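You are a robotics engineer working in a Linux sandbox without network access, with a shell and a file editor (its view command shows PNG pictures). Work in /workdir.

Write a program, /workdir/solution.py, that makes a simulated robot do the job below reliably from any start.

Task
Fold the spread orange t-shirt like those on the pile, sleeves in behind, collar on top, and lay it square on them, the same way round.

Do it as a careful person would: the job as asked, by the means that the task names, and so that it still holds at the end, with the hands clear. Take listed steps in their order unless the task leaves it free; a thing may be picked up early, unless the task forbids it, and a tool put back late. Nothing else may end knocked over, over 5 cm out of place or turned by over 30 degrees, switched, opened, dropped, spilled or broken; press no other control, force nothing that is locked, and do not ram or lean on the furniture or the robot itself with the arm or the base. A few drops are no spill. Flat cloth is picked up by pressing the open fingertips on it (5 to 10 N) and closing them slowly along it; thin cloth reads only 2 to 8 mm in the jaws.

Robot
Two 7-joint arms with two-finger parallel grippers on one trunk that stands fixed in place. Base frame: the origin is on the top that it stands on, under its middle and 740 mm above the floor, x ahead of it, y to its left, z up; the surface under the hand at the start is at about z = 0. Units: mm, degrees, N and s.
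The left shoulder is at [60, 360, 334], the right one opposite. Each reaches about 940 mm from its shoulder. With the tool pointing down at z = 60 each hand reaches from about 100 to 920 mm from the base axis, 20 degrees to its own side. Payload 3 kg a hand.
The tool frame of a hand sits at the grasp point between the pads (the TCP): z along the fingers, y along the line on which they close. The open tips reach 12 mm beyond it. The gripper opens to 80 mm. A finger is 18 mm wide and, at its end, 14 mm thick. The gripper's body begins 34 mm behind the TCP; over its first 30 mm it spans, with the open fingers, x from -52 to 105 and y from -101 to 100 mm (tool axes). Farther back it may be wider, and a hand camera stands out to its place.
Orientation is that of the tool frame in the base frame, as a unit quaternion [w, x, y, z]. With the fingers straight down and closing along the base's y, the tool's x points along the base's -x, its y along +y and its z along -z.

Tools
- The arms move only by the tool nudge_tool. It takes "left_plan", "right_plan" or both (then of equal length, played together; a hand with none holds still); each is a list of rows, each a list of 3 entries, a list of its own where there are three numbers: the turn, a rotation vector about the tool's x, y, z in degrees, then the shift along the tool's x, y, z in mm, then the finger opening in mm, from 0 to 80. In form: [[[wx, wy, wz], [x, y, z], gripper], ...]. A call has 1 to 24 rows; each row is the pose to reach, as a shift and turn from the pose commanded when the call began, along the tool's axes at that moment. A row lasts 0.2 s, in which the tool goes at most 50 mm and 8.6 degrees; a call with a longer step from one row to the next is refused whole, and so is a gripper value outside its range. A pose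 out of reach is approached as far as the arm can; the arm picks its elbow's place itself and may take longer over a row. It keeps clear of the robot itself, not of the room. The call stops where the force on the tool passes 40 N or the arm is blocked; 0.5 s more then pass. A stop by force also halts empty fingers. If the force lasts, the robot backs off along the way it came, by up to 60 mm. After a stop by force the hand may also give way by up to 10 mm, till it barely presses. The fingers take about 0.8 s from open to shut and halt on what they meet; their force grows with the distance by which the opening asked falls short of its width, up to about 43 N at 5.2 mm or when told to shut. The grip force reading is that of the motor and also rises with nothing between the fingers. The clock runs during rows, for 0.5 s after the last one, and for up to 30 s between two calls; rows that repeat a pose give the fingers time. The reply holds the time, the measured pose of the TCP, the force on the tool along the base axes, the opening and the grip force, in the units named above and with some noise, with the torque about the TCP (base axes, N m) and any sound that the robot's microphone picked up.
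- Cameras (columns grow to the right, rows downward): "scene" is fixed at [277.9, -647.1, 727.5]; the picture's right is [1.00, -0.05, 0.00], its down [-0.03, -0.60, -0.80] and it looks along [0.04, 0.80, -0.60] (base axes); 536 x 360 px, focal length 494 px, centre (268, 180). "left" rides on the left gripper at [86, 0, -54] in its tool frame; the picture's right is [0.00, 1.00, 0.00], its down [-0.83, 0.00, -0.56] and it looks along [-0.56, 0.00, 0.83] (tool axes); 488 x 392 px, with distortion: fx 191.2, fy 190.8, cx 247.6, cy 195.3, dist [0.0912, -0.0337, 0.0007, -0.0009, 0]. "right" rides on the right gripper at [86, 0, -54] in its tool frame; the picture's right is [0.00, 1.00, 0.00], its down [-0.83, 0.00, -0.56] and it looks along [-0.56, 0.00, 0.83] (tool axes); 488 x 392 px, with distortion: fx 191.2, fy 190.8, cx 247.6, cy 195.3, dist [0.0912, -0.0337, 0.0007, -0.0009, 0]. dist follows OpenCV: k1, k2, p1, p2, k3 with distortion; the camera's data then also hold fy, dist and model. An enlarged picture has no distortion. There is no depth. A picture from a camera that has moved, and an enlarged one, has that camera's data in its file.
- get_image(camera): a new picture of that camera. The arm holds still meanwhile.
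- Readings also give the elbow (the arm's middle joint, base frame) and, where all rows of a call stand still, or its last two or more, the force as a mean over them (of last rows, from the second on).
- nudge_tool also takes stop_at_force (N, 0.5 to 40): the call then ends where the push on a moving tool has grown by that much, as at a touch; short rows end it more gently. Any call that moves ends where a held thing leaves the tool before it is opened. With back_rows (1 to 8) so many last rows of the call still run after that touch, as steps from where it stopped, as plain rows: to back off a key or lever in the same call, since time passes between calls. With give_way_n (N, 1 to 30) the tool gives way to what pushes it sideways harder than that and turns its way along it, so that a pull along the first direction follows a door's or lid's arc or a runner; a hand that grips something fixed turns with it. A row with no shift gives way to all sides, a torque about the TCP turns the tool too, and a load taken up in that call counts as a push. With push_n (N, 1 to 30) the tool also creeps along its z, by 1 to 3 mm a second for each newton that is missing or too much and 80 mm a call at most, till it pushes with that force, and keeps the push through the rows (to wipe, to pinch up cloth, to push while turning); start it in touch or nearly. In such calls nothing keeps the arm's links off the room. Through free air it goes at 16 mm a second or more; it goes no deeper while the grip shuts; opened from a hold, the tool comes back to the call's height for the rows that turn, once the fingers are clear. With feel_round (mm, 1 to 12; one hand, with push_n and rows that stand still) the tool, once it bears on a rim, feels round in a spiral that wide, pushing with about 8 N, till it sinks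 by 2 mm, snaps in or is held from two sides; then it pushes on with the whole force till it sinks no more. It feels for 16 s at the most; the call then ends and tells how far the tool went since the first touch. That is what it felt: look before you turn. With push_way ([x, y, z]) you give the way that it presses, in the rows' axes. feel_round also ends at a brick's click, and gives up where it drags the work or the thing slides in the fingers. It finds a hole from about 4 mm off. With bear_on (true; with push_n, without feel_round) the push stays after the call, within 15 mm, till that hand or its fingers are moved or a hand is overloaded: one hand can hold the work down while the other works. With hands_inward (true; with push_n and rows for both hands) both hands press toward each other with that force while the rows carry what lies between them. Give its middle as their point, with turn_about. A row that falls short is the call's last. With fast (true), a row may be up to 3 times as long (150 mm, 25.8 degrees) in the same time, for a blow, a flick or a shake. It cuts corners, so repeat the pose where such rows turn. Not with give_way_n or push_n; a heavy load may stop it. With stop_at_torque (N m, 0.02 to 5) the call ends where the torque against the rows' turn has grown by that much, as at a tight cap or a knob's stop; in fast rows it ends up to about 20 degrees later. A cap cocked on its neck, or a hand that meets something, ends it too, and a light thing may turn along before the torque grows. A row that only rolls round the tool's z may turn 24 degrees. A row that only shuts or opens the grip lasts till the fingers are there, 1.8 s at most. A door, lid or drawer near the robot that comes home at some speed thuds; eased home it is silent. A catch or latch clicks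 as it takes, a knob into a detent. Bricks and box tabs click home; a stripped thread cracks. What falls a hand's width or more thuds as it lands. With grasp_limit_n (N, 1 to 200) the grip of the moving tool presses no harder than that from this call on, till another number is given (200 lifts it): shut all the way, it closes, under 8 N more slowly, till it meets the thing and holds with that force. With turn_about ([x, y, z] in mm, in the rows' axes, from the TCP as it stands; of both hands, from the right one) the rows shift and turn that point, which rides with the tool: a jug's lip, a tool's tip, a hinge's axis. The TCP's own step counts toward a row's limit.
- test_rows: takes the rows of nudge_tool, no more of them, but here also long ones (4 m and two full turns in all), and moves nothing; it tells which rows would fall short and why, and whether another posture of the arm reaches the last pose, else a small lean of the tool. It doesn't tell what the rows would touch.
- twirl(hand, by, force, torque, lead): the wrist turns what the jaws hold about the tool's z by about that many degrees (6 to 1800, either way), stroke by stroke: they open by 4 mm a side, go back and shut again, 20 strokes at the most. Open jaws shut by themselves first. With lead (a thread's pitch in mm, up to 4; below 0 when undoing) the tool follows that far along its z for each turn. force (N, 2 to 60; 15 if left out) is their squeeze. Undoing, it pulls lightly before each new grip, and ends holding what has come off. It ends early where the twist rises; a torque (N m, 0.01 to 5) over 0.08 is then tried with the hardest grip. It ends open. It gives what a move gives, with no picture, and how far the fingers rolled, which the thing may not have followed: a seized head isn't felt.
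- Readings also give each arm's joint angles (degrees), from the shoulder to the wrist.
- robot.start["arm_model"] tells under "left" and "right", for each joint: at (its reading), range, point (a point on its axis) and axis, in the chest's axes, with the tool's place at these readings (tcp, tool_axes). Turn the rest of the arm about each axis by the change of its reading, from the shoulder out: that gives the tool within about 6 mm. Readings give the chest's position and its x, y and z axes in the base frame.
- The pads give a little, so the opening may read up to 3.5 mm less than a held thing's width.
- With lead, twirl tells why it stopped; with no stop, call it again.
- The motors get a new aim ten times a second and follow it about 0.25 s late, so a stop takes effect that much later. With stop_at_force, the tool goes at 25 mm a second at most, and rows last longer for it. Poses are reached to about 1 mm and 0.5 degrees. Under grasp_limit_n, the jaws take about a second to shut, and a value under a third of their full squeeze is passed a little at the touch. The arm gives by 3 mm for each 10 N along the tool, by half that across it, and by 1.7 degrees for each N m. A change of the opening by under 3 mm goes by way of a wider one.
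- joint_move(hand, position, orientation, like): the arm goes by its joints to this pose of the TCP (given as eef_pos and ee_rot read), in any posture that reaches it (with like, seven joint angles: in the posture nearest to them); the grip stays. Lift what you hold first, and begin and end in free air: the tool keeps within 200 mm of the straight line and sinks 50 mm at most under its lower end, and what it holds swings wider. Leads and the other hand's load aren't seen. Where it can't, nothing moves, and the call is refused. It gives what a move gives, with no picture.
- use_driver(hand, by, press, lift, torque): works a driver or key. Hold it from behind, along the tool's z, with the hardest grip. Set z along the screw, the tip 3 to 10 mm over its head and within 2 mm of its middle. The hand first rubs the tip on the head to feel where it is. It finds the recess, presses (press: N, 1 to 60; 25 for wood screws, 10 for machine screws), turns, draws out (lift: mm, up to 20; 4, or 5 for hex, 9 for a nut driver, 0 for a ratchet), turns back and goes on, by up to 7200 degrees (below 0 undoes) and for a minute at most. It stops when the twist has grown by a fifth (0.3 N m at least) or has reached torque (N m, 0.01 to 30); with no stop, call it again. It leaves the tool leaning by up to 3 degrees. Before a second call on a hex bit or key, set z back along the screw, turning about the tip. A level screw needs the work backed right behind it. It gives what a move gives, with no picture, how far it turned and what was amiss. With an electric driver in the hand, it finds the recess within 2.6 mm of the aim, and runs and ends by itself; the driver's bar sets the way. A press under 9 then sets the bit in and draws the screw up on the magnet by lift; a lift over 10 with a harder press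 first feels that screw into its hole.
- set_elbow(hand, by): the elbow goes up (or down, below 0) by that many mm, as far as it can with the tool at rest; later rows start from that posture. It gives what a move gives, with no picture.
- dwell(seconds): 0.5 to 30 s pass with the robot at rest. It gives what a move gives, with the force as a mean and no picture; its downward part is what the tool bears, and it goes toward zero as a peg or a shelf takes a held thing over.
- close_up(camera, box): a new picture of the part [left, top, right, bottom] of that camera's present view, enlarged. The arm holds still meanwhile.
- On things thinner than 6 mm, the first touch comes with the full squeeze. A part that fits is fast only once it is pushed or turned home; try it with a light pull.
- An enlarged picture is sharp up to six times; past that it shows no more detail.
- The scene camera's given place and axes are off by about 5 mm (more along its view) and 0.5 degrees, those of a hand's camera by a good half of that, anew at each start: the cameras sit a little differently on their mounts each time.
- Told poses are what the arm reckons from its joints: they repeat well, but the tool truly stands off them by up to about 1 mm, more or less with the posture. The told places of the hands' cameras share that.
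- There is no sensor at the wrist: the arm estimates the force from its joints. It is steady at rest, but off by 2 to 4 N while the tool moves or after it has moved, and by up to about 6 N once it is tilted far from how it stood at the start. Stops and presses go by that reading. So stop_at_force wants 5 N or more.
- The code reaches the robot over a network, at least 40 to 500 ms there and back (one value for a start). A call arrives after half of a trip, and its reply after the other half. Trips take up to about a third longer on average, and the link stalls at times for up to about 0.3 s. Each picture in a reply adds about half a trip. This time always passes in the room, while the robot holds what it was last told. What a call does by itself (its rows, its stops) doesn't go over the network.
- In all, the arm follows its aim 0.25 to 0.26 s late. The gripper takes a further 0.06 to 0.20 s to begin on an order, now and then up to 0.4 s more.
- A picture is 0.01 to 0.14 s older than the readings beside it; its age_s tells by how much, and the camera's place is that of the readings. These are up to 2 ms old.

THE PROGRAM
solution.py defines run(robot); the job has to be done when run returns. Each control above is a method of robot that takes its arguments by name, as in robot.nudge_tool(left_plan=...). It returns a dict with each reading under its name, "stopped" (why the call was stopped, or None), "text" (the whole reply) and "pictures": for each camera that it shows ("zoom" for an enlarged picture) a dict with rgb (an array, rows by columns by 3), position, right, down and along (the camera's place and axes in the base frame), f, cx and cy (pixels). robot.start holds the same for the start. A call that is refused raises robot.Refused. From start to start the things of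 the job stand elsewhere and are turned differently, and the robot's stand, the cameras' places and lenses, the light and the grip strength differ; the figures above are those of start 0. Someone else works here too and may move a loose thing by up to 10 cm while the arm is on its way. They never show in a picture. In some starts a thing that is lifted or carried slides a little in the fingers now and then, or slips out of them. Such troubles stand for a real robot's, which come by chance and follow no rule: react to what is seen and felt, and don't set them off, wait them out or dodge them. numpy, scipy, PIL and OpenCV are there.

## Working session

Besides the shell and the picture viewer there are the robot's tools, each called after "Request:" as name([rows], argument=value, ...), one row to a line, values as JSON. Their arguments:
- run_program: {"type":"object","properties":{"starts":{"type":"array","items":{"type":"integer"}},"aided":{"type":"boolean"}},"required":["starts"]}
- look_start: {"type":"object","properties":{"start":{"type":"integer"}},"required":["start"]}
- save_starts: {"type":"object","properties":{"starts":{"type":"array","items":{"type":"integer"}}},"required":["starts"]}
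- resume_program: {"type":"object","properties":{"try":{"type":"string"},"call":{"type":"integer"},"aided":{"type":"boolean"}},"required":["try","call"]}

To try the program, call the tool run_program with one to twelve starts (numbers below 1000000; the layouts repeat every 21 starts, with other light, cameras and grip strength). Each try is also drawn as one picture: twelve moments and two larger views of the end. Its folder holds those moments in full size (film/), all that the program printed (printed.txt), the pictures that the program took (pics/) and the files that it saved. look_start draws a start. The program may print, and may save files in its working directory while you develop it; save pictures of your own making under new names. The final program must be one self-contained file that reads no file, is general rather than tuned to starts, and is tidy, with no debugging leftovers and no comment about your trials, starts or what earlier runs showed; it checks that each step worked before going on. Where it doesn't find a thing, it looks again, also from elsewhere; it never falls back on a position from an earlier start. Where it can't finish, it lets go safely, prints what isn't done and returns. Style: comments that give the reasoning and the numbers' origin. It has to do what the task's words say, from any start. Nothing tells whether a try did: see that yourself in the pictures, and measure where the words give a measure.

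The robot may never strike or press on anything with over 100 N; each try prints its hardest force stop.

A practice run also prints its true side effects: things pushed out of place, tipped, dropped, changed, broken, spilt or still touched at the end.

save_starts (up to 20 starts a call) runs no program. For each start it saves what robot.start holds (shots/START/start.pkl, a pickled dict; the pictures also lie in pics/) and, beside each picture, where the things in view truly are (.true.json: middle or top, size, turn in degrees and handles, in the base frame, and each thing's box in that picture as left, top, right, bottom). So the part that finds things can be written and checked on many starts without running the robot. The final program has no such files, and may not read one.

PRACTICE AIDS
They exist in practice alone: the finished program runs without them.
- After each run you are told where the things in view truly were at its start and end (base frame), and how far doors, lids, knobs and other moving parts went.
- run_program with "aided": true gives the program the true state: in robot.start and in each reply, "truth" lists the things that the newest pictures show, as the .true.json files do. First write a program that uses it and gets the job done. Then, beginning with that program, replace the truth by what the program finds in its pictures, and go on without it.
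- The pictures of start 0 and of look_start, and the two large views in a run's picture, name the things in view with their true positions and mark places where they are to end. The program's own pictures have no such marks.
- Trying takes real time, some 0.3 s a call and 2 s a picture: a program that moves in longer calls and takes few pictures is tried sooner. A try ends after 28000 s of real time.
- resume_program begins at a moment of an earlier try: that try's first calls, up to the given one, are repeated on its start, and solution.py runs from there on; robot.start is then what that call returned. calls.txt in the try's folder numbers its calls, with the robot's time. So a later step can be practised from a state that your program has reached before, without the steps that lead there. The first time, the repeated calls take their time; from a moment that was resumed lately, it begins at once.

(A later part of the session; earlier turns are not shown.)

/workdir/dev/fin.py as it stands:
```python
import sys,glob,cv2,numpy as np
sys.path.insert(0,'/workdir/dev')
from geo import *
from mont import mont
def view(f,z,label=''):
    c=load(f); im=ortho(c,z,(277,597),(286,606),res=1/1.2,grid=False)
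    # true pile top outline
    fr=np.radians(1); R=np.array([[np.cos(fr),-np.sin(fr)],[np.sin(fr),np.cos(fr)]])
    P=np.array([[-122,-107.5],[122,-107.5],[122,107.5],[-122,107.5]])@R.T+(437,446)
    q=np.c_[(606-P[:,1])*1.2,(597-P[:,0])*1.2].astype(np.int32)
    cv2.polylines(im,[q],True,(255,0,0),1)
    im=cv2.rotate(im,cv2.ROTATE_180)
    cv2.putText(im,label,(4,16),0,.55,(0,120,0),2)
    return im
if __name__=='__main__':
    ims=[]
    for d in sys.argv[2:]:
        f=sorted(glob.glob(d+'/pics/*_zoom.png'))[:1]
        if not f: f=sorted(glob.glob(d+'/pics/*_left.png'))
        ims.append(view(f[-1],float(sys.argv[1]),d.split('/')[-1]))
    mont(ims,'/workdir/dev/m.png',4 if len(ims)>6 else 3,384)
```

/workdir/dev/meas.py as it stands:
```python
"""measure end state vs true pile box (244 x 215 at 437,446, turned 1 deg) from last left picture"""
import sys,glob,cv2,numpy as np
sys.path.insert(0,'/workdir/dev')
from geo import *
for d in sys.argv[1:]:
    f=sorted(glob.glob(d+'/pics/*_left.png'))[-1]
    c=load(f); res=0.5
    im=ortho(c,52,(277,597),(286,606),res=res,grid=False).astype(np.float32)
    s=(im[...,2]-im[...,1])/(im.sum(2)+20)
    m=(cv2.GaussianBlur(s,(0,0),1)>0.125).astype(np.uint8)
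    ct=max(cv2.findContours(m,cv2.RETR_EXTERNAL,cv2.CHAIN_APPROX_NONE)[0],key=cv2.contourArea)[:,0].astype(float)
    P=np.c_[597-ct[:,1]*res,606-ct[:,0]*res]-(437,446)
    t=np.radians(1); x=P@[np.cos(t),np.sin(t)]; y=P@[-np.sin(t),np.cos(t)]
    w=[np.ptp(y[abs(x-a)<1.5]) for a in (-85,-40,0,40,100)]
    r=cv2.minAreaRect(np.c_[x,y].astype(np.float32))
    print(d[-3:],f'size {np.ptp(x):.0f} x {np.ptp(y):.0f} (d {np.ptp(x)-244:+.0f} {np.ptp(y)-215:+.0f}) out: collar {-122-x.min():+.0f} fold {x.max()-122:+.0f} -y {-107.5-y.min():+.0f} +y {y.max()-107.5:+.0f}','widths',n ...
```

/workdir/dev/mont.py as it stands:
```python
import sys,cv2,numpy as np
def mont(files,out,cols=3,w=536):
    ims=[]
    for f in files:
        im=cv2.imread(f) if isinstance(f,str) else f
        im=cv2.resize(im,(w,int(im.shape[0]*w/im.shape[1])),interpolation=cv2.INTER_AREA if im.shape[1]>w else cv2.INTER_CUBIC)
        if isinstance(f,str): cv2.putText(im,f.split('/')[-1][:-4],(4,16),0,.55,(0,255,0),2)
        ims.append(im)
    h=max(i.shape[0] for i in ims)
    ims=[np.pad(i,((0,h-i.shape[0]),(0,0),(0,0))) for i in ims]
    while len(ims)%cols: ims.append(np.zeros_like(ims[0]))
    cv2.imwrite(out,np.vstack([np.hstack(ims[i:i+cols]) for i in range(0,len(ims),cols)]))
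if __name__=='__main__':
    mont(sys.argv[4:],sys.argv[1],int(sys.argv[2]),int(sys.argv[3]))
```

```bash
cd /workdir && cmp solution.py dev/main.py && echo same && ls runs | tail -15 && python3 dev/fin.py 52 runs/036_start* && python3 dev/meas.py runs/036_start*
```

```text
same
035_start376
035_start411
035_start427
036_start1000
036_start1001
036_start1002
036_start1003
036_start1004
036_start1005
036_start1006
036_start1007
036_start1008
036_start1009
036_start1010
036_start1011
000 size 253 x 232 (d +9 +17) out: collar +1 fold +8 -y +12 +y +6 widths [215 228 224 213 208] minrect [252. 232.] 1.4
001 size 246 x 228 (d +2 +13) out: collar -2 fold +4 -y -2 +y +14 widths [214 224 218 206 199] minrect [227. 245.] 87.8
002 size 245 x 219 (d +1 +4) out: collar -0 fold +1 -y +2 +y +2 widths [217 218 209 199 193] minrect [245. 219.] 0.8
003 size 245 x 223 (d +1 +8) out: collar +6 fold -5 -y -0 +y +8 widths [215 220 215 206 205] minrect [224. 242.] 87.2
004 size 250 x 228 (d +6 +13) out: collar +4 fold +2 -y +9 +y +4 widths [223 224 219 207 203] minrect [248. 228.] 1.4
005 size 254 x 221 (d +10 +6) out: collar +2 fold +8 -y -0 +y +6 widths [205 218 216 210 199] minrect [221. 248.] 86.8
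006 size 247 x 222 (d +3 +7) out: collar -1 fold +4 -y +1 +y +6 widths [211 221 215 211 205] minrect [222. 245.] 88.3
007 size 253 x 217 (d +9 +2) out: collar +3 fold +6 -y -2 +y +3 widths [216 214 208 205 200] minrect [217. 251.] 88.3
008 size 248 x 223 (d +4 +8) out: collar +2 fold +2 -y +1 +y +7 widths [214 217 214 206 198] minrect [224. 245.] 88.5
009 size 254 x 221 (d +10 +6) out: collar +1 fold +9 -y +2 +y +4 widths [221 220 212 204 204] minrect [221. 250.] 88.8
010 size 246 x 227 (d +2 +12) out: collar -5 fold +7 -y +9 +y +3 widths [218 225 224 219 211] minrect [245. 226.] 1.7
011 size 253 x 227 (d +9 +12) out: collar +4 fold +5 -y +7 +y +5 widths [224 225 222 213 204] minrect [249. 228.] 3.3
```

```bash
cd /workdir && wc -l solution.py && sed -n 1,420p solution.py
```

```text
725 solution.py
"""Folds the spread t-shirt like those on the pile and lays it square on them.

The shirt lies face up and has to end face up, so every fold goes underneath: two
hands pinch up the fold line, lift it till the part beyond it hangs free, and lay it
down so that this part is trapped below. After measuring the pile, the steps are:

  1. draw the shirt to where both hands can reach its fold lines;
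  2. fold one side under, then the other, leaving a strip as wide as the pile;
  3. turn the strip on the table (the arms would cross in a half turn in the air);
  4. pick it up across its middle, so that it hangs halved, and lay it on the pile;
  5. pat its shoulders in, if they overhang.

A fresh picture decides which step comes next. So each step is checked before the next
one, and is done again if it failed or if someone has moved the shirt.

Units are mm, degrees and N. On a garment, "a" runs toward the collar and "l" to the
left of that. A hand's pose is (x, y, z, yaw, tilt, roll); a station is both hands' poses.
"""

from contextlib import suppress
from dataclasses import dataclass

import cv2
import numpy as np
from scipy.spatial.transform import Rotation
from scipy.stats import theilslopes

HANDS = ("left", "right")
MOST_STEPS = 14      # twice the seven that are needed, measuring and last look included
MOST_TRIES = 4       # a setback that comes this often is no longer chance
NEAT = 25            # the task's limit for the size and for each edge
STICKING_OUT = 15    # and for any part that sticks out

# --- The gripper ---
OPEN = 80
PRESS = 7            # the middle of the 5 to 10 N that pick up cloth
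FINGER = 18          # a finger's width
TIPS = 12            # how far the fingertips reach past the TCP
TOUCH_Z = TIPS + 8   # leaves room for the cloth and a little air
HOVER_Z = 110        # clear of raised folds, with the cloth in view of the hand cameras
EMPTY = 1.0          # cloth reads 2 mm or more in the jaws

# --- The cameras ---
LOOK_TILT = 18       # turns the part of the picture that is free of fingers straight down
FREE_ROWS = 0.62     # the share of a hand camera's picture that lies above its fingers
TABLE_VIEW = 610     # camera heights; that part reaches 0.54 of the height to all sides
PILE_VIEW = 420
ORANGE = 0.125       # (R - G) / (R + G + B): half way between the cloth and a grey top
CLOTH_Z = 4          # the edge of cloth that lies on the table
FOLD_Z = 11          # a folded shirt is about 22 mm thick, and widest half way up
MOVED = 18           # three times what a camera is off by
GRID_X = np.arange(-100, 760, dtype=np.float32)     # the top and a margin, at 1 mm
GRID_Y = np.arange(-520, 760, dtype=np.float32)
GRID_ORIGIN = np.array([GRID_X[0], GRID_Y[0]], float)

# --- Places that suit the arms ---
# The left hand holds the hem. Its camera (105 mm out) must pass the robot's post; it must
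# keep off the right arm's foot in the first fold, and off its own shoulder in the second.
HEM_X, HEM_Y = 132, -35
TURN_AT = np.array([420.0, -10.0])     # the middle of the turned strip
OVER_TABLE = (340, -30)                # a camera here sees all that both arms reach
OVER_LEFT = (440, 440)                 # and here the left arm's own side
# Out of the other camera's view. A hand that comes within 330 mm of its own shoulder
# makes the elbow swing round, so the left one goes to the hem by way of a gate.
PARKED = {"left": (460, 280, 280, 0, 0, 0), "right": (480, -260, 280, 0, 0, 0)}
GATE = (330, 60, 190, 0, 0, 0)

# --- The side folds ---
SIDE_BITE = 36       # gathers a ridge that holds, yet narrow enough for a crisp fold
ROLL = 4             # a fold's round edge ends this far outside the pinched line
SPREAD = 8           # the strip widens by this much as its layers are halved

# --- Halving ---
# The top layer must draw the flaps below it into the jaws, or they would fall open in
# the air. That takes the widest bite, and hands well inside the strip's edges.
HALVING_BITE = 76
HALVING_GAP = 120
HALVING_HOLD = 5.5   # the top layer alone reads about 4 mm, with a flap 7 mm or more
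LEANS = (20, 24)     # so that the wrists pass; the right one is at the end of its reach
TAUT = 10            # takes up the slack between the pinches, which would narrow the fold
HEM_EXTRA = 7        # the fold lies this far above the middle: the hem ends at the collar
SPRING = 6           # a patted edge springs back by this much; a deeper pat would crease it


class Trouble(Exception):
    """A step did not work out."""


# ------------------------------------------------------------------------- geometry

def heading(yaw):
    return np.array([np.cos(np.radians(yaw)), np.sin(np.radians(yaw))])


def near(angle, reference):
    """The same direction, told within half a turn of the reference."""
    return (angle - reference + 180) % 360 + reference - 180


def orientation(yaw, tilt, roll):
    """Fingers down; tilt points them toward the camera's side, roll at right angles to that."""
    return Rotation.from_euler("ZXY", [yaw, roll, 180 + tilt], degrees=True)


def pose(spot, z, yaw=0, tilt=0, roll=0):
    return (*spot, z, yaw, tilt, roll)


@dataclass
class Frame:
    """Axes a and l, flat on the table."""
    origin: np.ndarray
    yaw: float

    def at(self, a, l=0):
        return self.origin + a * heading(self.yaw) + l * heading(self.yaw + 90)

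    def local(self, points):
        points = np.asarray(points) - self.origin
        return points @ heading(self.yaw), points @ heading(self.yaw + 90)

    def toward(self, other, share):
        return Frame(self.origin + share * (other.origin - self.origin),
                     self.yaw + share * (other.yaw - self.yaw))


# --------------------------------------------------------------------------- vision

def top_view(picture, z):
    """How orange the plane at height z looks, and where the picture shows it."""
    def component(axis):
        axis = np.asarray(picture[axis], np.float32)
        x, y, height = np.asarray(picture["position"], np.float32)
        return ((GRID_X - x) * axis[0])[:, None] + (GRID_Y - y) * axis[1] + (z - height) * axis[2]

    depth = np.maximum(component("along"), 1)
    x, y = component("right") / depth, component("down") / depth
    r2 = np.minimum(x * x + y * y, 3)     # the lens model folds back outside the picture
    k1, k2, p1, p2, k3 = picture["dist"]
    radial = 1 + r2 * (k1 + r2 * (k2 + r2 * k3))
    u = picture["f"] * (x * radial + 2 * p1 * x * y + p2 * (r2 + 2 * x * x)) + picture["cx"] - 0.5
    v = picture["fy"] * (y * radial + 2 * p2 * x * y + p1 * (r2 + 2 * y * y)) + picture["cy"] - 0.5
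    rgb = picture["rgb"].astype(np.float32)
    seen = (r2 < 3) & (u > 0) & (u < rgb.shape[1] - 1) & (v > 0) & (v < FREE_ROWS * rgb.shape[0])
    # A bright picture clips the red. On orange, red is to green about as green is to blue.
    red, green, blue = np.moveaxis(rgb, 2, 0)
    rgb[..., 0] = np.where(red > 245, np.maximum(red, green ** 2 / (blue + 1)), red)
    rgb = cv2.remap(rgb, u.astype(np.float32), v.astype(np.float32), cv2.INTER_LINEAR)
    score = (rgb[..., 0] - rgb[..., 1]) / (rgb.sum(axis=2) + 20)    # 20 keeps dark grain out
    return cv2.GaussianBlur(score, (0, 0), 1) * seen, seen


def filled(outline):
    mask = np.zeros((len(GRID_X), len(GRID_Y)), np.uint8)
    cv2.fillPoly(mask, [np.round(outline - GRID_ORIGIN)[:, ::-1].astype(np.int32)], 1)
    return mask


@dataclass
class Garment:
    """An orange patch as seen from above."""
    outline: np.ndarray
    middle: np.ndarray
    logo: np.ndarray      # the middle of the white print on its chest; None if none shows
    whole: bool           # nothing of it is cut off by the picture's edge
    eye: np.ndarray       # where the camera was

    def far_end(self):
        """The bearing from the print to the end that is farthest from it.

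        That is the hem, or the collar once the shirt is halved.
        """
        # Most of the outline runs along or across the garment. Taken four times, the
        # bearings of all those pieces (20 mm long, to even out the grid) agree.
        x, y = (np.roll(self.outline, 20, axis=0) - self.outline).T
        axis = np.degrees(np.angle(np.exp(4j * np.arctan2(y, x)).sum())) / 4
        return max(axis + np.arange(0, 360, 90),
                   key=lambda yaw: Frame(self.logo, yaw).local(self.outline)[0].max())


def nearest(picture, z, spot):
    """The orange patch of a garment's size that lies nearest to a spot, or None."""
    score, seen = top_view(picture, z)
    rim = cv2.erode(seen.astype(np.uint8), np.ones((5, 5)), borderValue=0) == 0
    found = []
    for contour in cv2.findContours((score > ORANGE).astype(np.uint8), cv2.RETR_EXTERNAL,
                                    cv2.CHAIN_APPROX_NONE)[0]:
        if cv2.contourArea(contour) < 150 ** 2:     # half of a folded shirt
            continue
        cells = contour[:, 0, ::-1]
        outline = cells + GRID_ORIGIN
        inside = cv2.erode(filled(outline), np.ones((15, 15))) > 0    # past the blurred edge
        white = np.argwhere(inside & (score < ORANGE))
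        # The print covers about 70 cm2; a much larger pale area would be glare.
        logo = white.mean(axis=0) + GRID_ORIGIN if 500 < len(white) < 14000 else None
        # Print that reaches a fold can notch the outline, but not its hull.
        hull = cv2.moments(cv2.convexHull(outline.astype(np.float32)))
        found.append(Garment(outline, np.array([hull["m10"], hull["m01"]]) / hull["m00"], logo,
                             not rim[cells[:, 0], cells[:, 1]].any(), picture["position"]))
    # A patch that is farther off than 300 mm is the other garment.
    found = [garment for garment in found if np.linalg.norm(garment.middle - spot) < 300]
    return min(found, key=lambda garment: np.linalg.norm(garment.middle - spot), default=None)


def outline_height(one, other):
    """The height at which two views of a garment, both taken for z = 0, coincide."""
    slant = np.subtract(*((view.eye[:2] - view.middle) / view.eye[2] for view in (one, other)))
    return (other.middle - one.middle) @ slant / (slant @ slant)


class Shape:
    """A garment's outline in its own axes, with a = 0 at the end opposite the collar.

    The a axis follows its middle line (along=0.5) or its right edge (0).
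    """

    def __init__(self, garment, yaw, along=0.5):
        self.outline = garment.outline
        self.frame = Frame(garment.middle, yaw)
        for _ in range(4):
            self._take_edges()
            # A fit by medians, so that a sleeve does not pull the line aside.
            slope, offset = theilslopes(self.right + along * self.widths, self.cuts,
                                        method="joint")[:2]
            self.frame = Frame(self.frame.at(0, offset),
                               self.frame.yaw + np.degrees(np.arctan(slope)))
        self._take_edges()
        self.logo = np.array(self.frame.local(garment.logo))

    def _take_edges(self):
        a, _ = self.frame.local(self.outline)
        self.frame = Frame(self.frame.at(a.min()), self.frame.yaw)
        self.a, self.l = self.frame.local(self.outline)
        self.length = self.a.max()
        # The corners are round, and the shoulders slope over the last 40 mm.
        self.cuts = np.linspace(25, self.length - 45, 25)
        crossings = [self.l[abs(self.a - a) < 1.5] for a in self.cuts]
        self.right = np.array([l.min() for l in crossings])
        self.left = np.array([l.max() for l in crossings])
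        self.widths = self.left - self.right

    def ends(self, l):
        """Where a line along the garment enters and leaves it."""
        a = self.a[abs(self.l - l) < 1.5]
        if not len(a) or np.ptp(a) < 0.8 * self.length:
            raise Trouble("a fold line does not run over the whole shirt")
        return a.min(), a.max()

    def centre(self):
        return Frame(self.frame.at(self.length / 2, np.median(self.left + self.right) / 2),
                     self.frame.yaw)


def drift(picture, outline, z, region=True):
    """How far a garment has shifted from its outline, judged by the part in view."""
    score, seen = top_view(picture, z)
    votes = np.where(score > ORANGE, 1, -1) * (seen & region)
    reach = 120    # things are moved by 100 mm at the most
    votes = np.pad(votes[::2, ::2].astype(np.float32), reach // 2)
    fit = cv2.matchTemplate(votes, filled(outline)[::2, ::2].astype(np.float32), cv2.TM_CCORR)
    shifts = np.moveaxis(np.indices(fit.shape), 0, -1) * 2 - reach
    # Where the view cannot tell shifts apart, the shortest one wins.
    fit -= 3 * np.linalg.norm(shifts, axis=2)
    return shifts[np.unravel_index(fit.argmax(), fit.shape)].astype(float)


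# ----------------------------------------------------------------------------- arms

class Arms:
    """Both arms, moved together along straight lines between stations."""

    def __init__(self, robot):
        self.robot = robot
        self.now = robot.start
        self.opening = OPEN
        self.trail = []       # the stations passed since cloth was picked up

    def _measured(self, hand):
        w, x, y, z = self.now[hand + "_ee_rot"]
        return np.array(self.now[hand + "_eef_pos"], float), Rotation.from_quat([x, y, z, w])

    def station(self):
        poses = []
        # The left wrist has most of its travel clockwise, the right one anticlockwise.
        for hand, mid_travel in zip(HANDS, (-45, 90)):
            position, rotation = self._measured(hand)
            yaw, roll, tilt = (rotation * orientation(0, 0, 0).inv()).as_euler("ZXY", degrees=True)
            poses.append([*position, near(yaw, mid_travel), tilt, roll])
        return np.array(poses)

    def thinnest_hold(self):
        return min(self.now[hand + "_width"] for hand in HANDS)

    def _plan(self, hand, poses):
        position, rotation = self._measured(hand)
        back = rotation.inv()
        return [[(back * orientation(*row[3:])).as_rotvec(degrees=True).tolist(),
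                 back.apply(row[:3] - position).tolist(), self.opening] for row in poses]

    def _play(self, rows, exact=True, **options):
        left, right = (self._plan(hand, rows[:, i]) for i, hand in enumerate(HANDS))
        self.now = self.robot.nudge_tool(left_plan=left, right_plan=right, **options)
        misses = rows - self.station()
        distances = np.linalg.norm(misses[..., :3], axis=2).max(axis=1)
        if self.trail:
            self.trail += list(rows[:distances.argmin() + 1])
            if self.thinnest_hold() < EMPTY:
                raise Trouble("the cloth slipped from a hand")
        if self.now["stopped"]:
            raise Trouble(f"a move was stopped: {self.now['stopped']}")
        # Eight times what a pose is reached to, which allows for give under a press.
        if exact and (distances[-1] > 8 or abs(misses[-1, :, 3:]).max() > 4):
            raise Trouble("a hand fell short of its place")

    def move(self, *stations, step=44, opening=None, **options):
        """Goes through the stations, within the limits of a row (50 mm, 8.6 degrees)."""
        if opening is not None:
            self.opening = opening
        rows, last = [], self.station()
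        for station in stations:
            change = np.asarray(station, float) - last
            count = int(np.ceil(max(np.linalg.norm(change[:, :3], axis=1).max() / step,
                                    np.linalg.norm(change[:, 3:], axis=1).max() / 7.6, 0.1)))
            rows += [last + change * (i + 1) / count for i in range(count)]
            last = rows[-1]
        for part in np.array_split(np.array(rows), -(-len(rows) // 24)):    # 24 rows a call
            self._play(part, **options)

    def reaches(self, hand, target):
        plan = self._plan(hand, np.array([target]))
        return "every row is in reach" in self.robot.test_rows(**{hand + "_plan": plan})["text"]

    def stay(self, opening, rows=1, **options):
        self.opening = opening
        plan = [[[0, 0, 0], [0, 0, 0], opening]] * rows
        self.now = self.robot.nudge_tool(left_plan=plan, right_plan=plan, **options)

    def rise(self, by, **options):
        self.move(self.station() + (0, 0, by, 0, 0, 0), **options)

    def press(self):
        """Creeps down the last few mm, till both hands bear on the cloth."""
        for _ in range(5):
            heights = self.station()[:, 2]
            self.stay(self.opening, rows=3, push_n=PRESS)
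            forces = np.array([self.now[hand + "_contact_force"][2] for hand in HANDS])
            # The force reads up to 4 N off, so a hand that sinks no more counts as well.
            if np.all((forces > 0.6 * PRESS) | (heights - self.station()[:, 2] < 0.4)):
                return
        raise Trouble("the fingers do not bear on the cloth")

    def pinch(self, least):
        """Picks up a ridge of cloth in each hand; it must read least mm in the jaws."""
        bite = self.opening
        self.press()
        self.stay(0, push_n=PRESS)
        if self.now["stopped"]:    # a stop by force halts the fingers half way
            self.stay(0, push_n=PRESS)
        if self.thinnest_hold() < least:
            self.stay(bite, push_n=PRESS)    # opening under pressure spreads the ridge again
            raise Trouble("a pinch holds too little cloth")
        self.trail = [self.station() + (0, 0, 8, 0, 0, 0)]    # the way back ends off the table

    def release(self, opening):
        self.trail = []
        self.stay(opening)

    def let_go(self):
        """Takes held cloth back the way it came, opens the hands and lifts them clear."""
        way_back, self.trail = self.trail[::-1], []
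        if way_back:
            with suppress(Trouble, self.robot.Refused):
                self.move(*way_back, exact=False)
        self.release(max(self.opening, 30))
        if self.station()[:, 2].min() < HOVER_Z:
            with suppress(Trouble, self.robot.Refused):
                self.rise(60, exact=False)


# -------------------------------------------------------------------------- the job

def looking(spot, height, yaw):
    """The hand's pose that puts its camera (at 86, 0, -54 on the tool) over a spot."""
    camera = orientation(yaw, LOOK_TILT, 0).apply([86, 0, -54])
    return pose(spot - camera[:2], height - camera[2], yaw, LOOK_TILT)


def across(frame, a, z, leans=LEANS, gap=HALVING_GAP, pitch=0):
    """Both hands on a line across the garment, gap apart, with their cameras outward.

    The wrists are wider than the gap, so the hands lean away from each other.
    With pitch, the fingers of both point toward the collar's end.
    """
    return np.array([pose(frame.at(a, -gap / 2), z, frame.yaw + 90, -leans[0], -pitch),
                     pose(frame.at(a, gap / 2), z, frame.yaw + 270, -leans[1], pitch)])


class Job:
    def __init__(self, robot):
        self.robot = robot
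        self.arms = Arms(robot)
        self.camera_fix = {hand: np.zeros(2) for hand in HANDS}    # turns with the hand
        self.seeming_shift = np.zeros(2)
        self.pile = self.pile_rim = self.pile_top = None
        self.on_pile = self.patted = False
        self.left_to_do = "the shirt is not folded"

    # --- Looking ---

    def picture(self, hand):
        return self.robot.get_image(camera=hand)["pictures"][hand]

    def look(self, hand, spot, height, z, yaw=0):
        """Finds the garment nearest to a spot, looking from higher up and aside if need be."""
        spot = np.array(spot, float)
        fix = Frame(np.zeros(2), yaw).at(*self.camera_fix[hand])
        for aside in ((0, 0), (0, 0), (60, -100), (-40, 100)):
            self.arms.move([looking(spot + aside, height, yaw) if name == hand else PARKED[name]
                            for name in HANDS], opening=OPEN)
            picture = self.picture(hand)
```

View /workdir/dev/m.png

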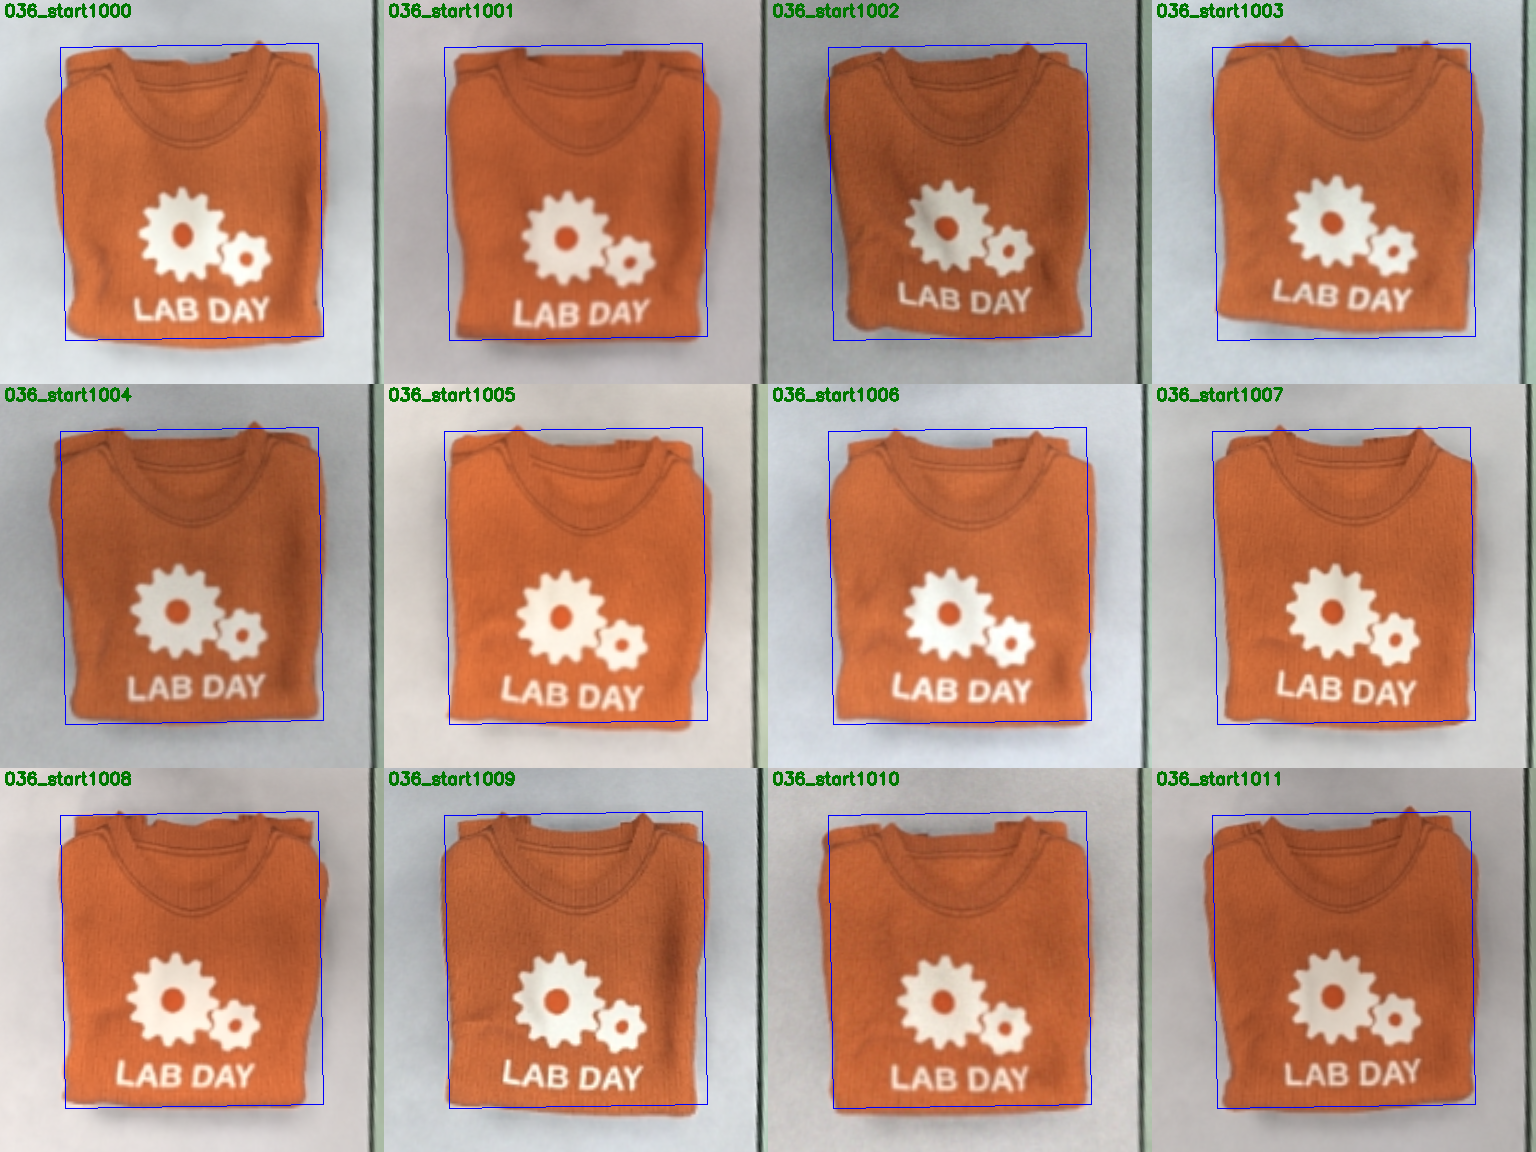

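```bash
cd /workdir && sed -n 420,725p solution.py
```

```text
            picture = self.picture(hand)
            picture = {**picture, "position": np.add(picture["position"], (*fix, 0))}
            garment = nearest(picture, z, spot)
            if garment and garment.whole and garment.logo is not None:
                return garment
            if garment:    # go over the part that shows, as far as the arm reaches
                spot = np.clip(garment.middle, (280, spot[1] - 150), (480, spot[1] + 150))
            height = min(height + 60, 640)    # as high as the arms hold a camera here
        raise Trouble("a garment is not to be seen whole, with its print on top")

    def check_unmoved(self, shape, z):
        """With the hands above the cloth: does it still lie where it was measured?"""
        shift = drift(self.picture("left"), shape.outline, z)
        # This view is slanted, so thick cloth can seem shifted. A shift that shows
        # again after the shirt was measured afresh is of that kind.
        known, self.seeming_shift = self.seeming_shift, np.zeros(2)
        if min(np.linalg.norm(shift), np.linalg.norm(shift - known)) > MOVED:
            self.seeming_shift = shift
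            raise Trouble("the shirt seems to have been moved")

    def calibrate(self, hand, spot, height, z, yaws):
        """Two views, half a turn apart, miss a garment by as much to opposite sides."""
        first, second = (self.look(hand, spot, height, z, yaw).middle for yaw in yaws)
        error = np.array(Frame(second, yaws[0]).local(first)) / 2
        if np.linalg.norm(error) > MOVED:
            raise Trouble("a garment has been moved")
        self.camera_fix[hand] -= error
        return (first + second) / 2

    def survey(self):
        """Corrects both cameras and measures the pile."""
        self.calibrate("right", OVER_TABLE, TABLE_VIEW, CLOTH_Z, (0, 180))
        spot = self.look("left", OVER_LEFT, PILE_VIEW, 0).middle
        # The outline is taken at the height that the camera itself finds for it, so that
        # the camera's error along its view does not scale the pile.
        self.pile_rim = outline_height(*(self.look("left", spot + (0, aside), PILE_VIEW, 0)
                                         for aside in (-100, 100)))
        if not 0 < self.pile_rim < 150:    # no pile of shirts gives such a height
            raise Trouble("the pile has been moved")
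        spot = self.calibrate("left", spot, PILE_VIEW, self.pile_rim, (90, -90))
        self.pile_top = self.pile_rim + 7    # a fold's half thickness, once it bears a load
        self.locate_pile(spot)

    def locate_pile(self, spot):
        garment = self.look("left", spot, PILE_VIEW, self.pile_rim)
        self.pile = Shape(garment, near(garment.far_end(), -180))

    # --- Moving the shirt on the table ---

    def draw_into_place(self, shirt, goal):
        """Drags the spread shirt by the end that leads, since pulled cloth stays flat."""
        # The fingers bear just below the shoulders or above the hem, well inside the sides.
        a = shirt.length - 57 if shirt.frame.origin[0] < HEM_X + 12 else 45
        l = 0.74 * shirt.widths[0] / 2

        def hands(frame, z):
            return [pose(frame.at(a, side * l), height, frame.yaw)
                    for side, height in zip((1, -1), np.broadcast_to(z, 2))]

        self.arms.move(hands(shirt.frame, HOVER_Z), opening=30)
        self.check_unmoved(shirt, CLOTH_Z)
        self.arms.move(hands(shirt.frame, TOUCH_Z - 2))
        self.arms.press()
        # The pads grip cloth better than the table does, so a light press takes it along.
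        self.arms.move(hands(goal, self.arms.station()[:, 2]), step=12, push_n=5)
        self.arms.rise(60)

    def slide(self, shape, goal):
        """Shifts and turns the folded shirt under pressed, wide open fingers at both ends."""
        start = shape.centre()
        # The hands bear 70 mm inside the ends, and the near one stays clear of the post.
        arm = shape.length / 2 - max(70, HEM_X + 30 - shape.frame.origin[0])
        bulge = 25 * abs(goal.yaw - start.yaw) / 90    # keeps a turning end off the far edge

        def hands(share, z):
            frame, z = start.toward(goal, share), np.broadcast_to(z, 2)
            inward = (bulge * np.sin(np.pi * share), 0)
            return [pose(frame.at(-arm) - inward, z[0], frame.yaw),
                    pose(frame.at(arm) - inward, z[1], frame.yaw + 180)]

        # The right hand makes its half turn high up, where its wrist has room for it.
        ways_in = [GATE if start.yaw > -45 else PARKED["left"], pose((560, -30), 300, 90)]
        self.arms.move(ways_in, hands(0, HOVER_Z), opening=OPEN)
        self.check_unmoved(shape, FOLD_Z)
        self.arms.move(hands(0, TOUCH_Z + 1))
        self.arms.press()
        z = self.arms.station()[:, 2]
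        self.arms.move(*[hands(share, z) for share in np.linspace(0, 1, 21)[1:]], push_n=6)
        self.arms.rise(70)

    # --- Folding ---

    def fold_under(self, shape, l, side, draw_taut):
        """Folds under what lies to one side (1 left, -1 right) of the line at l."""
        frame, (hem, shoulder) = shape.frame, shape.ends(l)
        ends = hem + 15, shoulder - 16     # half a finger's width and a margin inside the edges
        flap = (side * (shape.l - l)).max()

        def hands(inward, z, taut=1.5):
            # The near hand is tilted a little, or its wrist would have to swing round.
            return [pose(frame.at(a + out * taut, l - side * inward), z, frame.yaw, tilt)
                    for a, out, tilt in zip(ends, (-1, 1), (5, 0))]

        self.arms.move([GATE, pose((560, -60), 300)], hands(0, HOVER_Z, 0), opening=SIDE_BITE)
        self.check_unmoved(shape, CLOTH_Z)
        # Right down onto the 3.5 mm of cloth: with its forearm upright, the left arm is so
        # stiff that creeping in from above would overshoot the press.
        self.arms.move(hands(0, TIPS + 3.5, 0))
        self.arms.pinch(least=EMPTY)
        # Up and inward at 45 degrees, the body peels off the table without being pulled
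        # along, till the sleeve hangs free over the spot where its end is to lie.
        self.arms.move(hands(15, 50), hands(flap - 12, flap + 18), step=25)
        # On the way back, the sleeve's end catches on the table and the flap unrolls
        # beneath the body. A little overshoot draws the body smooth, but only in the
        # first fold: in the second it would pull the first one open.
        if draw_taut:
            way = [hands(flap - 49, flap - 9), hands(-5, 32), hands(-18, 24)]
        else:
            way = [hands(flap - 44, flap - 11), hands(5, 36), hands(-3, 28)]
        self.arms.move(*way, step=18)
        self.arms.release(30)
        self.arms.rise(55)

    def halve(self, strip):
        """Lifts the strip by its middle and carries it to the pile's collar end.

        Returns how far apart the hands are.
        """
        fold = Frame(strip.centre().at(HEM_EXTRA), strip.frame.yaw)
        over = across(fold, 0, HOVER_Z + 20)
        # One hand comes in after the other, so that their bodies never sweep past each other.
        self.arms.move([PARKED["left"], pose(fold.at(0, 110), 300, 110)],
                       [pose(fold.at(-110, -110), 170, 0, -LEANS[0]), over[1]],
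                       over, opening=HALVING_BITE)
        self.check_unmoved(strip, FOLD_Z)
        self.arms.move(across(fold, 0, TOUCH_Z + 2))
        self.arms.pinch(least=HALVING_HOLD)
        gap = np.linalg.norm(np.subtract(*self.arms.station()[:, :2])) + TAUT
        height = self.pile_top + strip.length / 2 + 24    # the ends pass over the pile
        self.arms.move(across(fold, 0, 60, gap=gap), across(fold, 0, height, gap=gap), step=25)
        goal = Frame(self.pile.frame.at(self.pile.length - 5), self.pile.frame.yaw)
        self.arms.move(*[across(fold.toward(goal, share), 0, height, gap=gap)
                         for share in np.linspace(0, 1, 21)[1:]])
        return gap

    def follow_pile(self):
        """With the shirt hanging over the pile's collar end: has the pile been moved?"""
        pile = self.pile
        a, _ = pile.frame.local(np.stack(np.meshgrid(GRID_X, GRID_Y, indexing="ij"), axis=-1))
        unhidden = a < pile.length / 2
        shift = drift(self.picture("left"), pile.outline, self.pile_rim, unhidden)
        if np.linalg.norm(shift) > NEAT:    # this slanted view cannot tell a smaller shift
            pile.frame = Frame(pile.frame.origin + shift, pile.frame.yaw)

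    def reaching_lean(self, least, frame, a, z, gap):
        """How far the right hand must lean for its arm to reach across to the pile."""
        for lean in range(least, 60, 2):
            if self.arms.reaches("right", across(frame, a, z, (0, lean), gap)[1]):
                return lean
        raise Trouble("the pile is out of reach")

    def lay_on_pile(self, half_length, gap):
        """Draws the hanging shirt over the pile's collar edge, which keeps both halves flat."""
        edge, top, height = self.pile.length, self.pile_top, self.arms.station()[0, 2]
        # The ridge in the jaws unrolls by half the bite when they open.
        end = (edge - half_length + HALVING_BITE) / 2
        # The right hand leans more as it reaches out. That swings the cloth about 2 mm
        # toward the left hand, which the path makes up for.
        frame = Frame(self.pile.frame.at(0, 2), self.pile.frame.yaw)
        last = LEANS[0], self.reaching_lean(LEANS[1], frame, end - 3, top + 33, gap)
        # Slowly, so that the shirt does not swing. The pitch keeps the left wrist far
        # enough from its shoulder.
        self.arms.move(across(frame, edge + 27, height, LEANS, gap, pitch=18), step=12)

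        # From here on, lifting the shirt again would only spoil it.
        self.arms.trail, self.on_pile = [], True
        self.left_to_do = "the shirt does not lie neatly on the pile"
        # The ends go down beside the pile. The hands then stay nearer to its edge than the
        # shirt is long, so the ends drape over that edge and come up on it last. Only then
        # does the fold sink to a shirt's thickness; dragged so low, it would shift the pile.
        self.arms.move(across(frame, edge + 20, height - 45, LEANS, gap, pitch=18),
                       across(frame, edge - 100, top + 150, LEANS, gap, pitch=15),
                       across(frame, end + 32, top + 55, last, gap, pitch=3),
                       across(frame, end, top + 46, last, gap),
                       across(frame, end, top + TIPS + 2 * FOLD_Z, last, gap), step=14)
        self.arms.release(50)
        self.arms.move(across(frame, end - 3, top + 100, last, gap))

    def pat_sides(self):
        """Pats the shoulders in from both sides, with the fingertips just above the pile."""
        pile, top = self.pile, self.pile_top
        frame = Frame(pile.frame.at(0, (pile.l.min() + pile.l.max()) / 2), pile.frame.yaw)
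        a, flush = pile.length - 58, np.ptp(pile.l) + FINGER    # the shoulders' widest part
        inside, outside, above = -30, NEAT + 10, top + 70       # clear of the shirt's edges
        leans = 0, self.reaching_lean(0, frame, a, top + TIPS, flush + 2 * inside)

        def hands(aside, z):
            return across(frame, a, z, leans, flush + 2 * aside)

        # Fingers that met the pile would shift it, and the camera knows its height only to
        # 10 mm. So they feel for it: pressed, the shirt on it is some 12 mm thick, and they
        # pat a little over half way up that.
        ways_in = [pose(frame.at(a - 100, side * 200), 250, side * 45) for side in (-1, 1)]
        self.arms.move(ways_in, hands(inside, above), opening=44)
        self.arms.move(hands(inside, top + TOUCH_Z + FOLD_Z), step=20)
        self.arms.press()
        z = self.arms.station()[:, 2].mean() - 5
        self.arms.move(hands(inside, above), hands(outside, above), hands(outside, z), step=30)
        self.arms.move(hands(-SPRING, z), step=6)
        self.arms.move(hands(outside, z), hands(outside, above), ways_in, step=30)

    def look_at_pile(self):
        """The shirt on the pile, and how far its ends and sides stand out over the pile's."""
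        pile = self.pile
        garment = self.look("left", pile.centre().origin, PILE_VIEW, self.pile_rim + 2 * FOLD_Z)
        a, l = pile.frame.local(garment.outline)
        return garment, np.array([[-a.min(), a.max() - pile.length],
                                  [pile.l.min() - l.min(), l.max() - pile.l.max()]])

    def finish(self):
        """Tidies the shirt on the pile. Returns what is still amiss with it, or None."""
        garment, overhang = self.look_at_pile()
        # The sleeves sag while the shirt hangs, and that can spread its shoulders.
        if overhang[1].max() > STICKING_OUT / 2 and not self.patted:
            self.patted = True    # a second pat would add nothing
            self.pat_sides()
            garment, overhang = self.look_at_pile()
        if abs(overhang.sum(axis=1)).max() > NEAT:
            return "the shirt's size is not that of those on the pile"
        if abs(overhang).max() > NEAT:
            return "an edge of the shirt is not in line with the pile's"
        shape = Shape(garment, self.pile.frame.yaw)
        if abs(shape.l).max() - np.median(shape.widths) / 2 > STICKING_OUT:
            return "a part of the shirt sticks out"
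        # The print shows that it lies face up and the same way round as those below it.
        if np.linalg.norm(self.pile.frame.local(garment.logo) - self.pile.logo) > NEAT:
            return "the shirt's front does not lie as those on the pile"
        return None

    # --- The order of things ---

    def next_step(self):
        """Looks at the shirt and does what its state calls for."""
        garment = self.look("right", OVER_TABLE, TABLE_VIEW, CLOTH_Z)
        yaw, width = near(garment.far_end() + 180, 0), np.ptp(self.pile.l) - SPREAD
        _, l = Frame(garment.logo, yaw).local(garment.outline)
        # A spread sleeve reaches some 160 mm beyond the fold line.
        right_open, left_open = np.array([-l.min(), l.max()]) > width / 2 + 2 * NEAT
        shape = Shape(garment, yaw, along=0.5 if right_open == left_open else 0)
        hem, yaw = shape.frame.origin, shape.frame.yaw
        # Unhalved, it is twice as long as the pile; and the right side is folded first.
        if shape.length < 1.8 * self.pile.length or right_open > left_open:
            raise Trouble("the shirt does not lie flat")
        if not -135 < yaw < 45:
            raise Trouble("the shirt is turned so that the arms would cross")

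        # Each fold follows the shirt as it lies. The bounds on its place are those
        # within which the arms can make that fold.
        if right_open:
            goal = Frame(np.array([HEM_X, HEM_Y]), 0)
            if np.linalg.norm(goal.origin - hem) > 12 or abs(yaw) > 3:
                self.draw_into_place(shape, goal)
            else:
                self.fold_under(shape, ROLL - width / 2, side=-1, draw_taut=True)
        elif left_open:
            # The first fold has moved the middle of the cloth some 20 mm to the left.
            goal = Frame(np.array([HEM_X + shape.length / 2, HEM_Y + 20]), 0)
            along, aside = goal.local(shape.centre().origin)
            if abs(along) > 20 or abs(aside) > 50 or abs(yaw) > 8:
                self.slide(shape, goal)
            else:
                self.fold_under(shape, width - ROLL, side=1, draw_taut=False)
        elif abs(shape.widths - width).max() > 2 * NEAT:
            raise Trouble("the sides are not folded straight")
        elif np.linalg.norm(shape.centre().origin - TURN_AT) > 30 or abs(yaw + 90) > 8:
            self.slide(shape, Frame(TURN_AT, -90))
        else:
            self.left_to_do = "the shirt is not halved and not on the pile"
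            self.locate_pile(self.pile.centre().origin)
            gap = self.halve(shape)
            self.follow_pile()
            self.lay_on_pile(shape.length / 2, gap)

    def run(self):
        """Returns what is not done, or None."""
        setbacks = []
        for _ in range(MOST_STEPS):
            try:
                if self.pile is None:
                    self.survey()
                elif not self.on_pile:
                    self.next_step()
                else:
                    return self.finish()
            except (Trouble, self.robot.Refused) as trouble:
                print(f"Setback: {trouble}.")
                self.arms.let_go()
                setbacks.append(str(trouble))
                if setbacks.count(str(trouble)) == MOST_TRIES:
                    break
        return self.left_to_do


def run(robot):
    faults = Job(robot).run()
    print(f"Not done: {faults}." if faults else "The shirt lies folded on the pile.")
```

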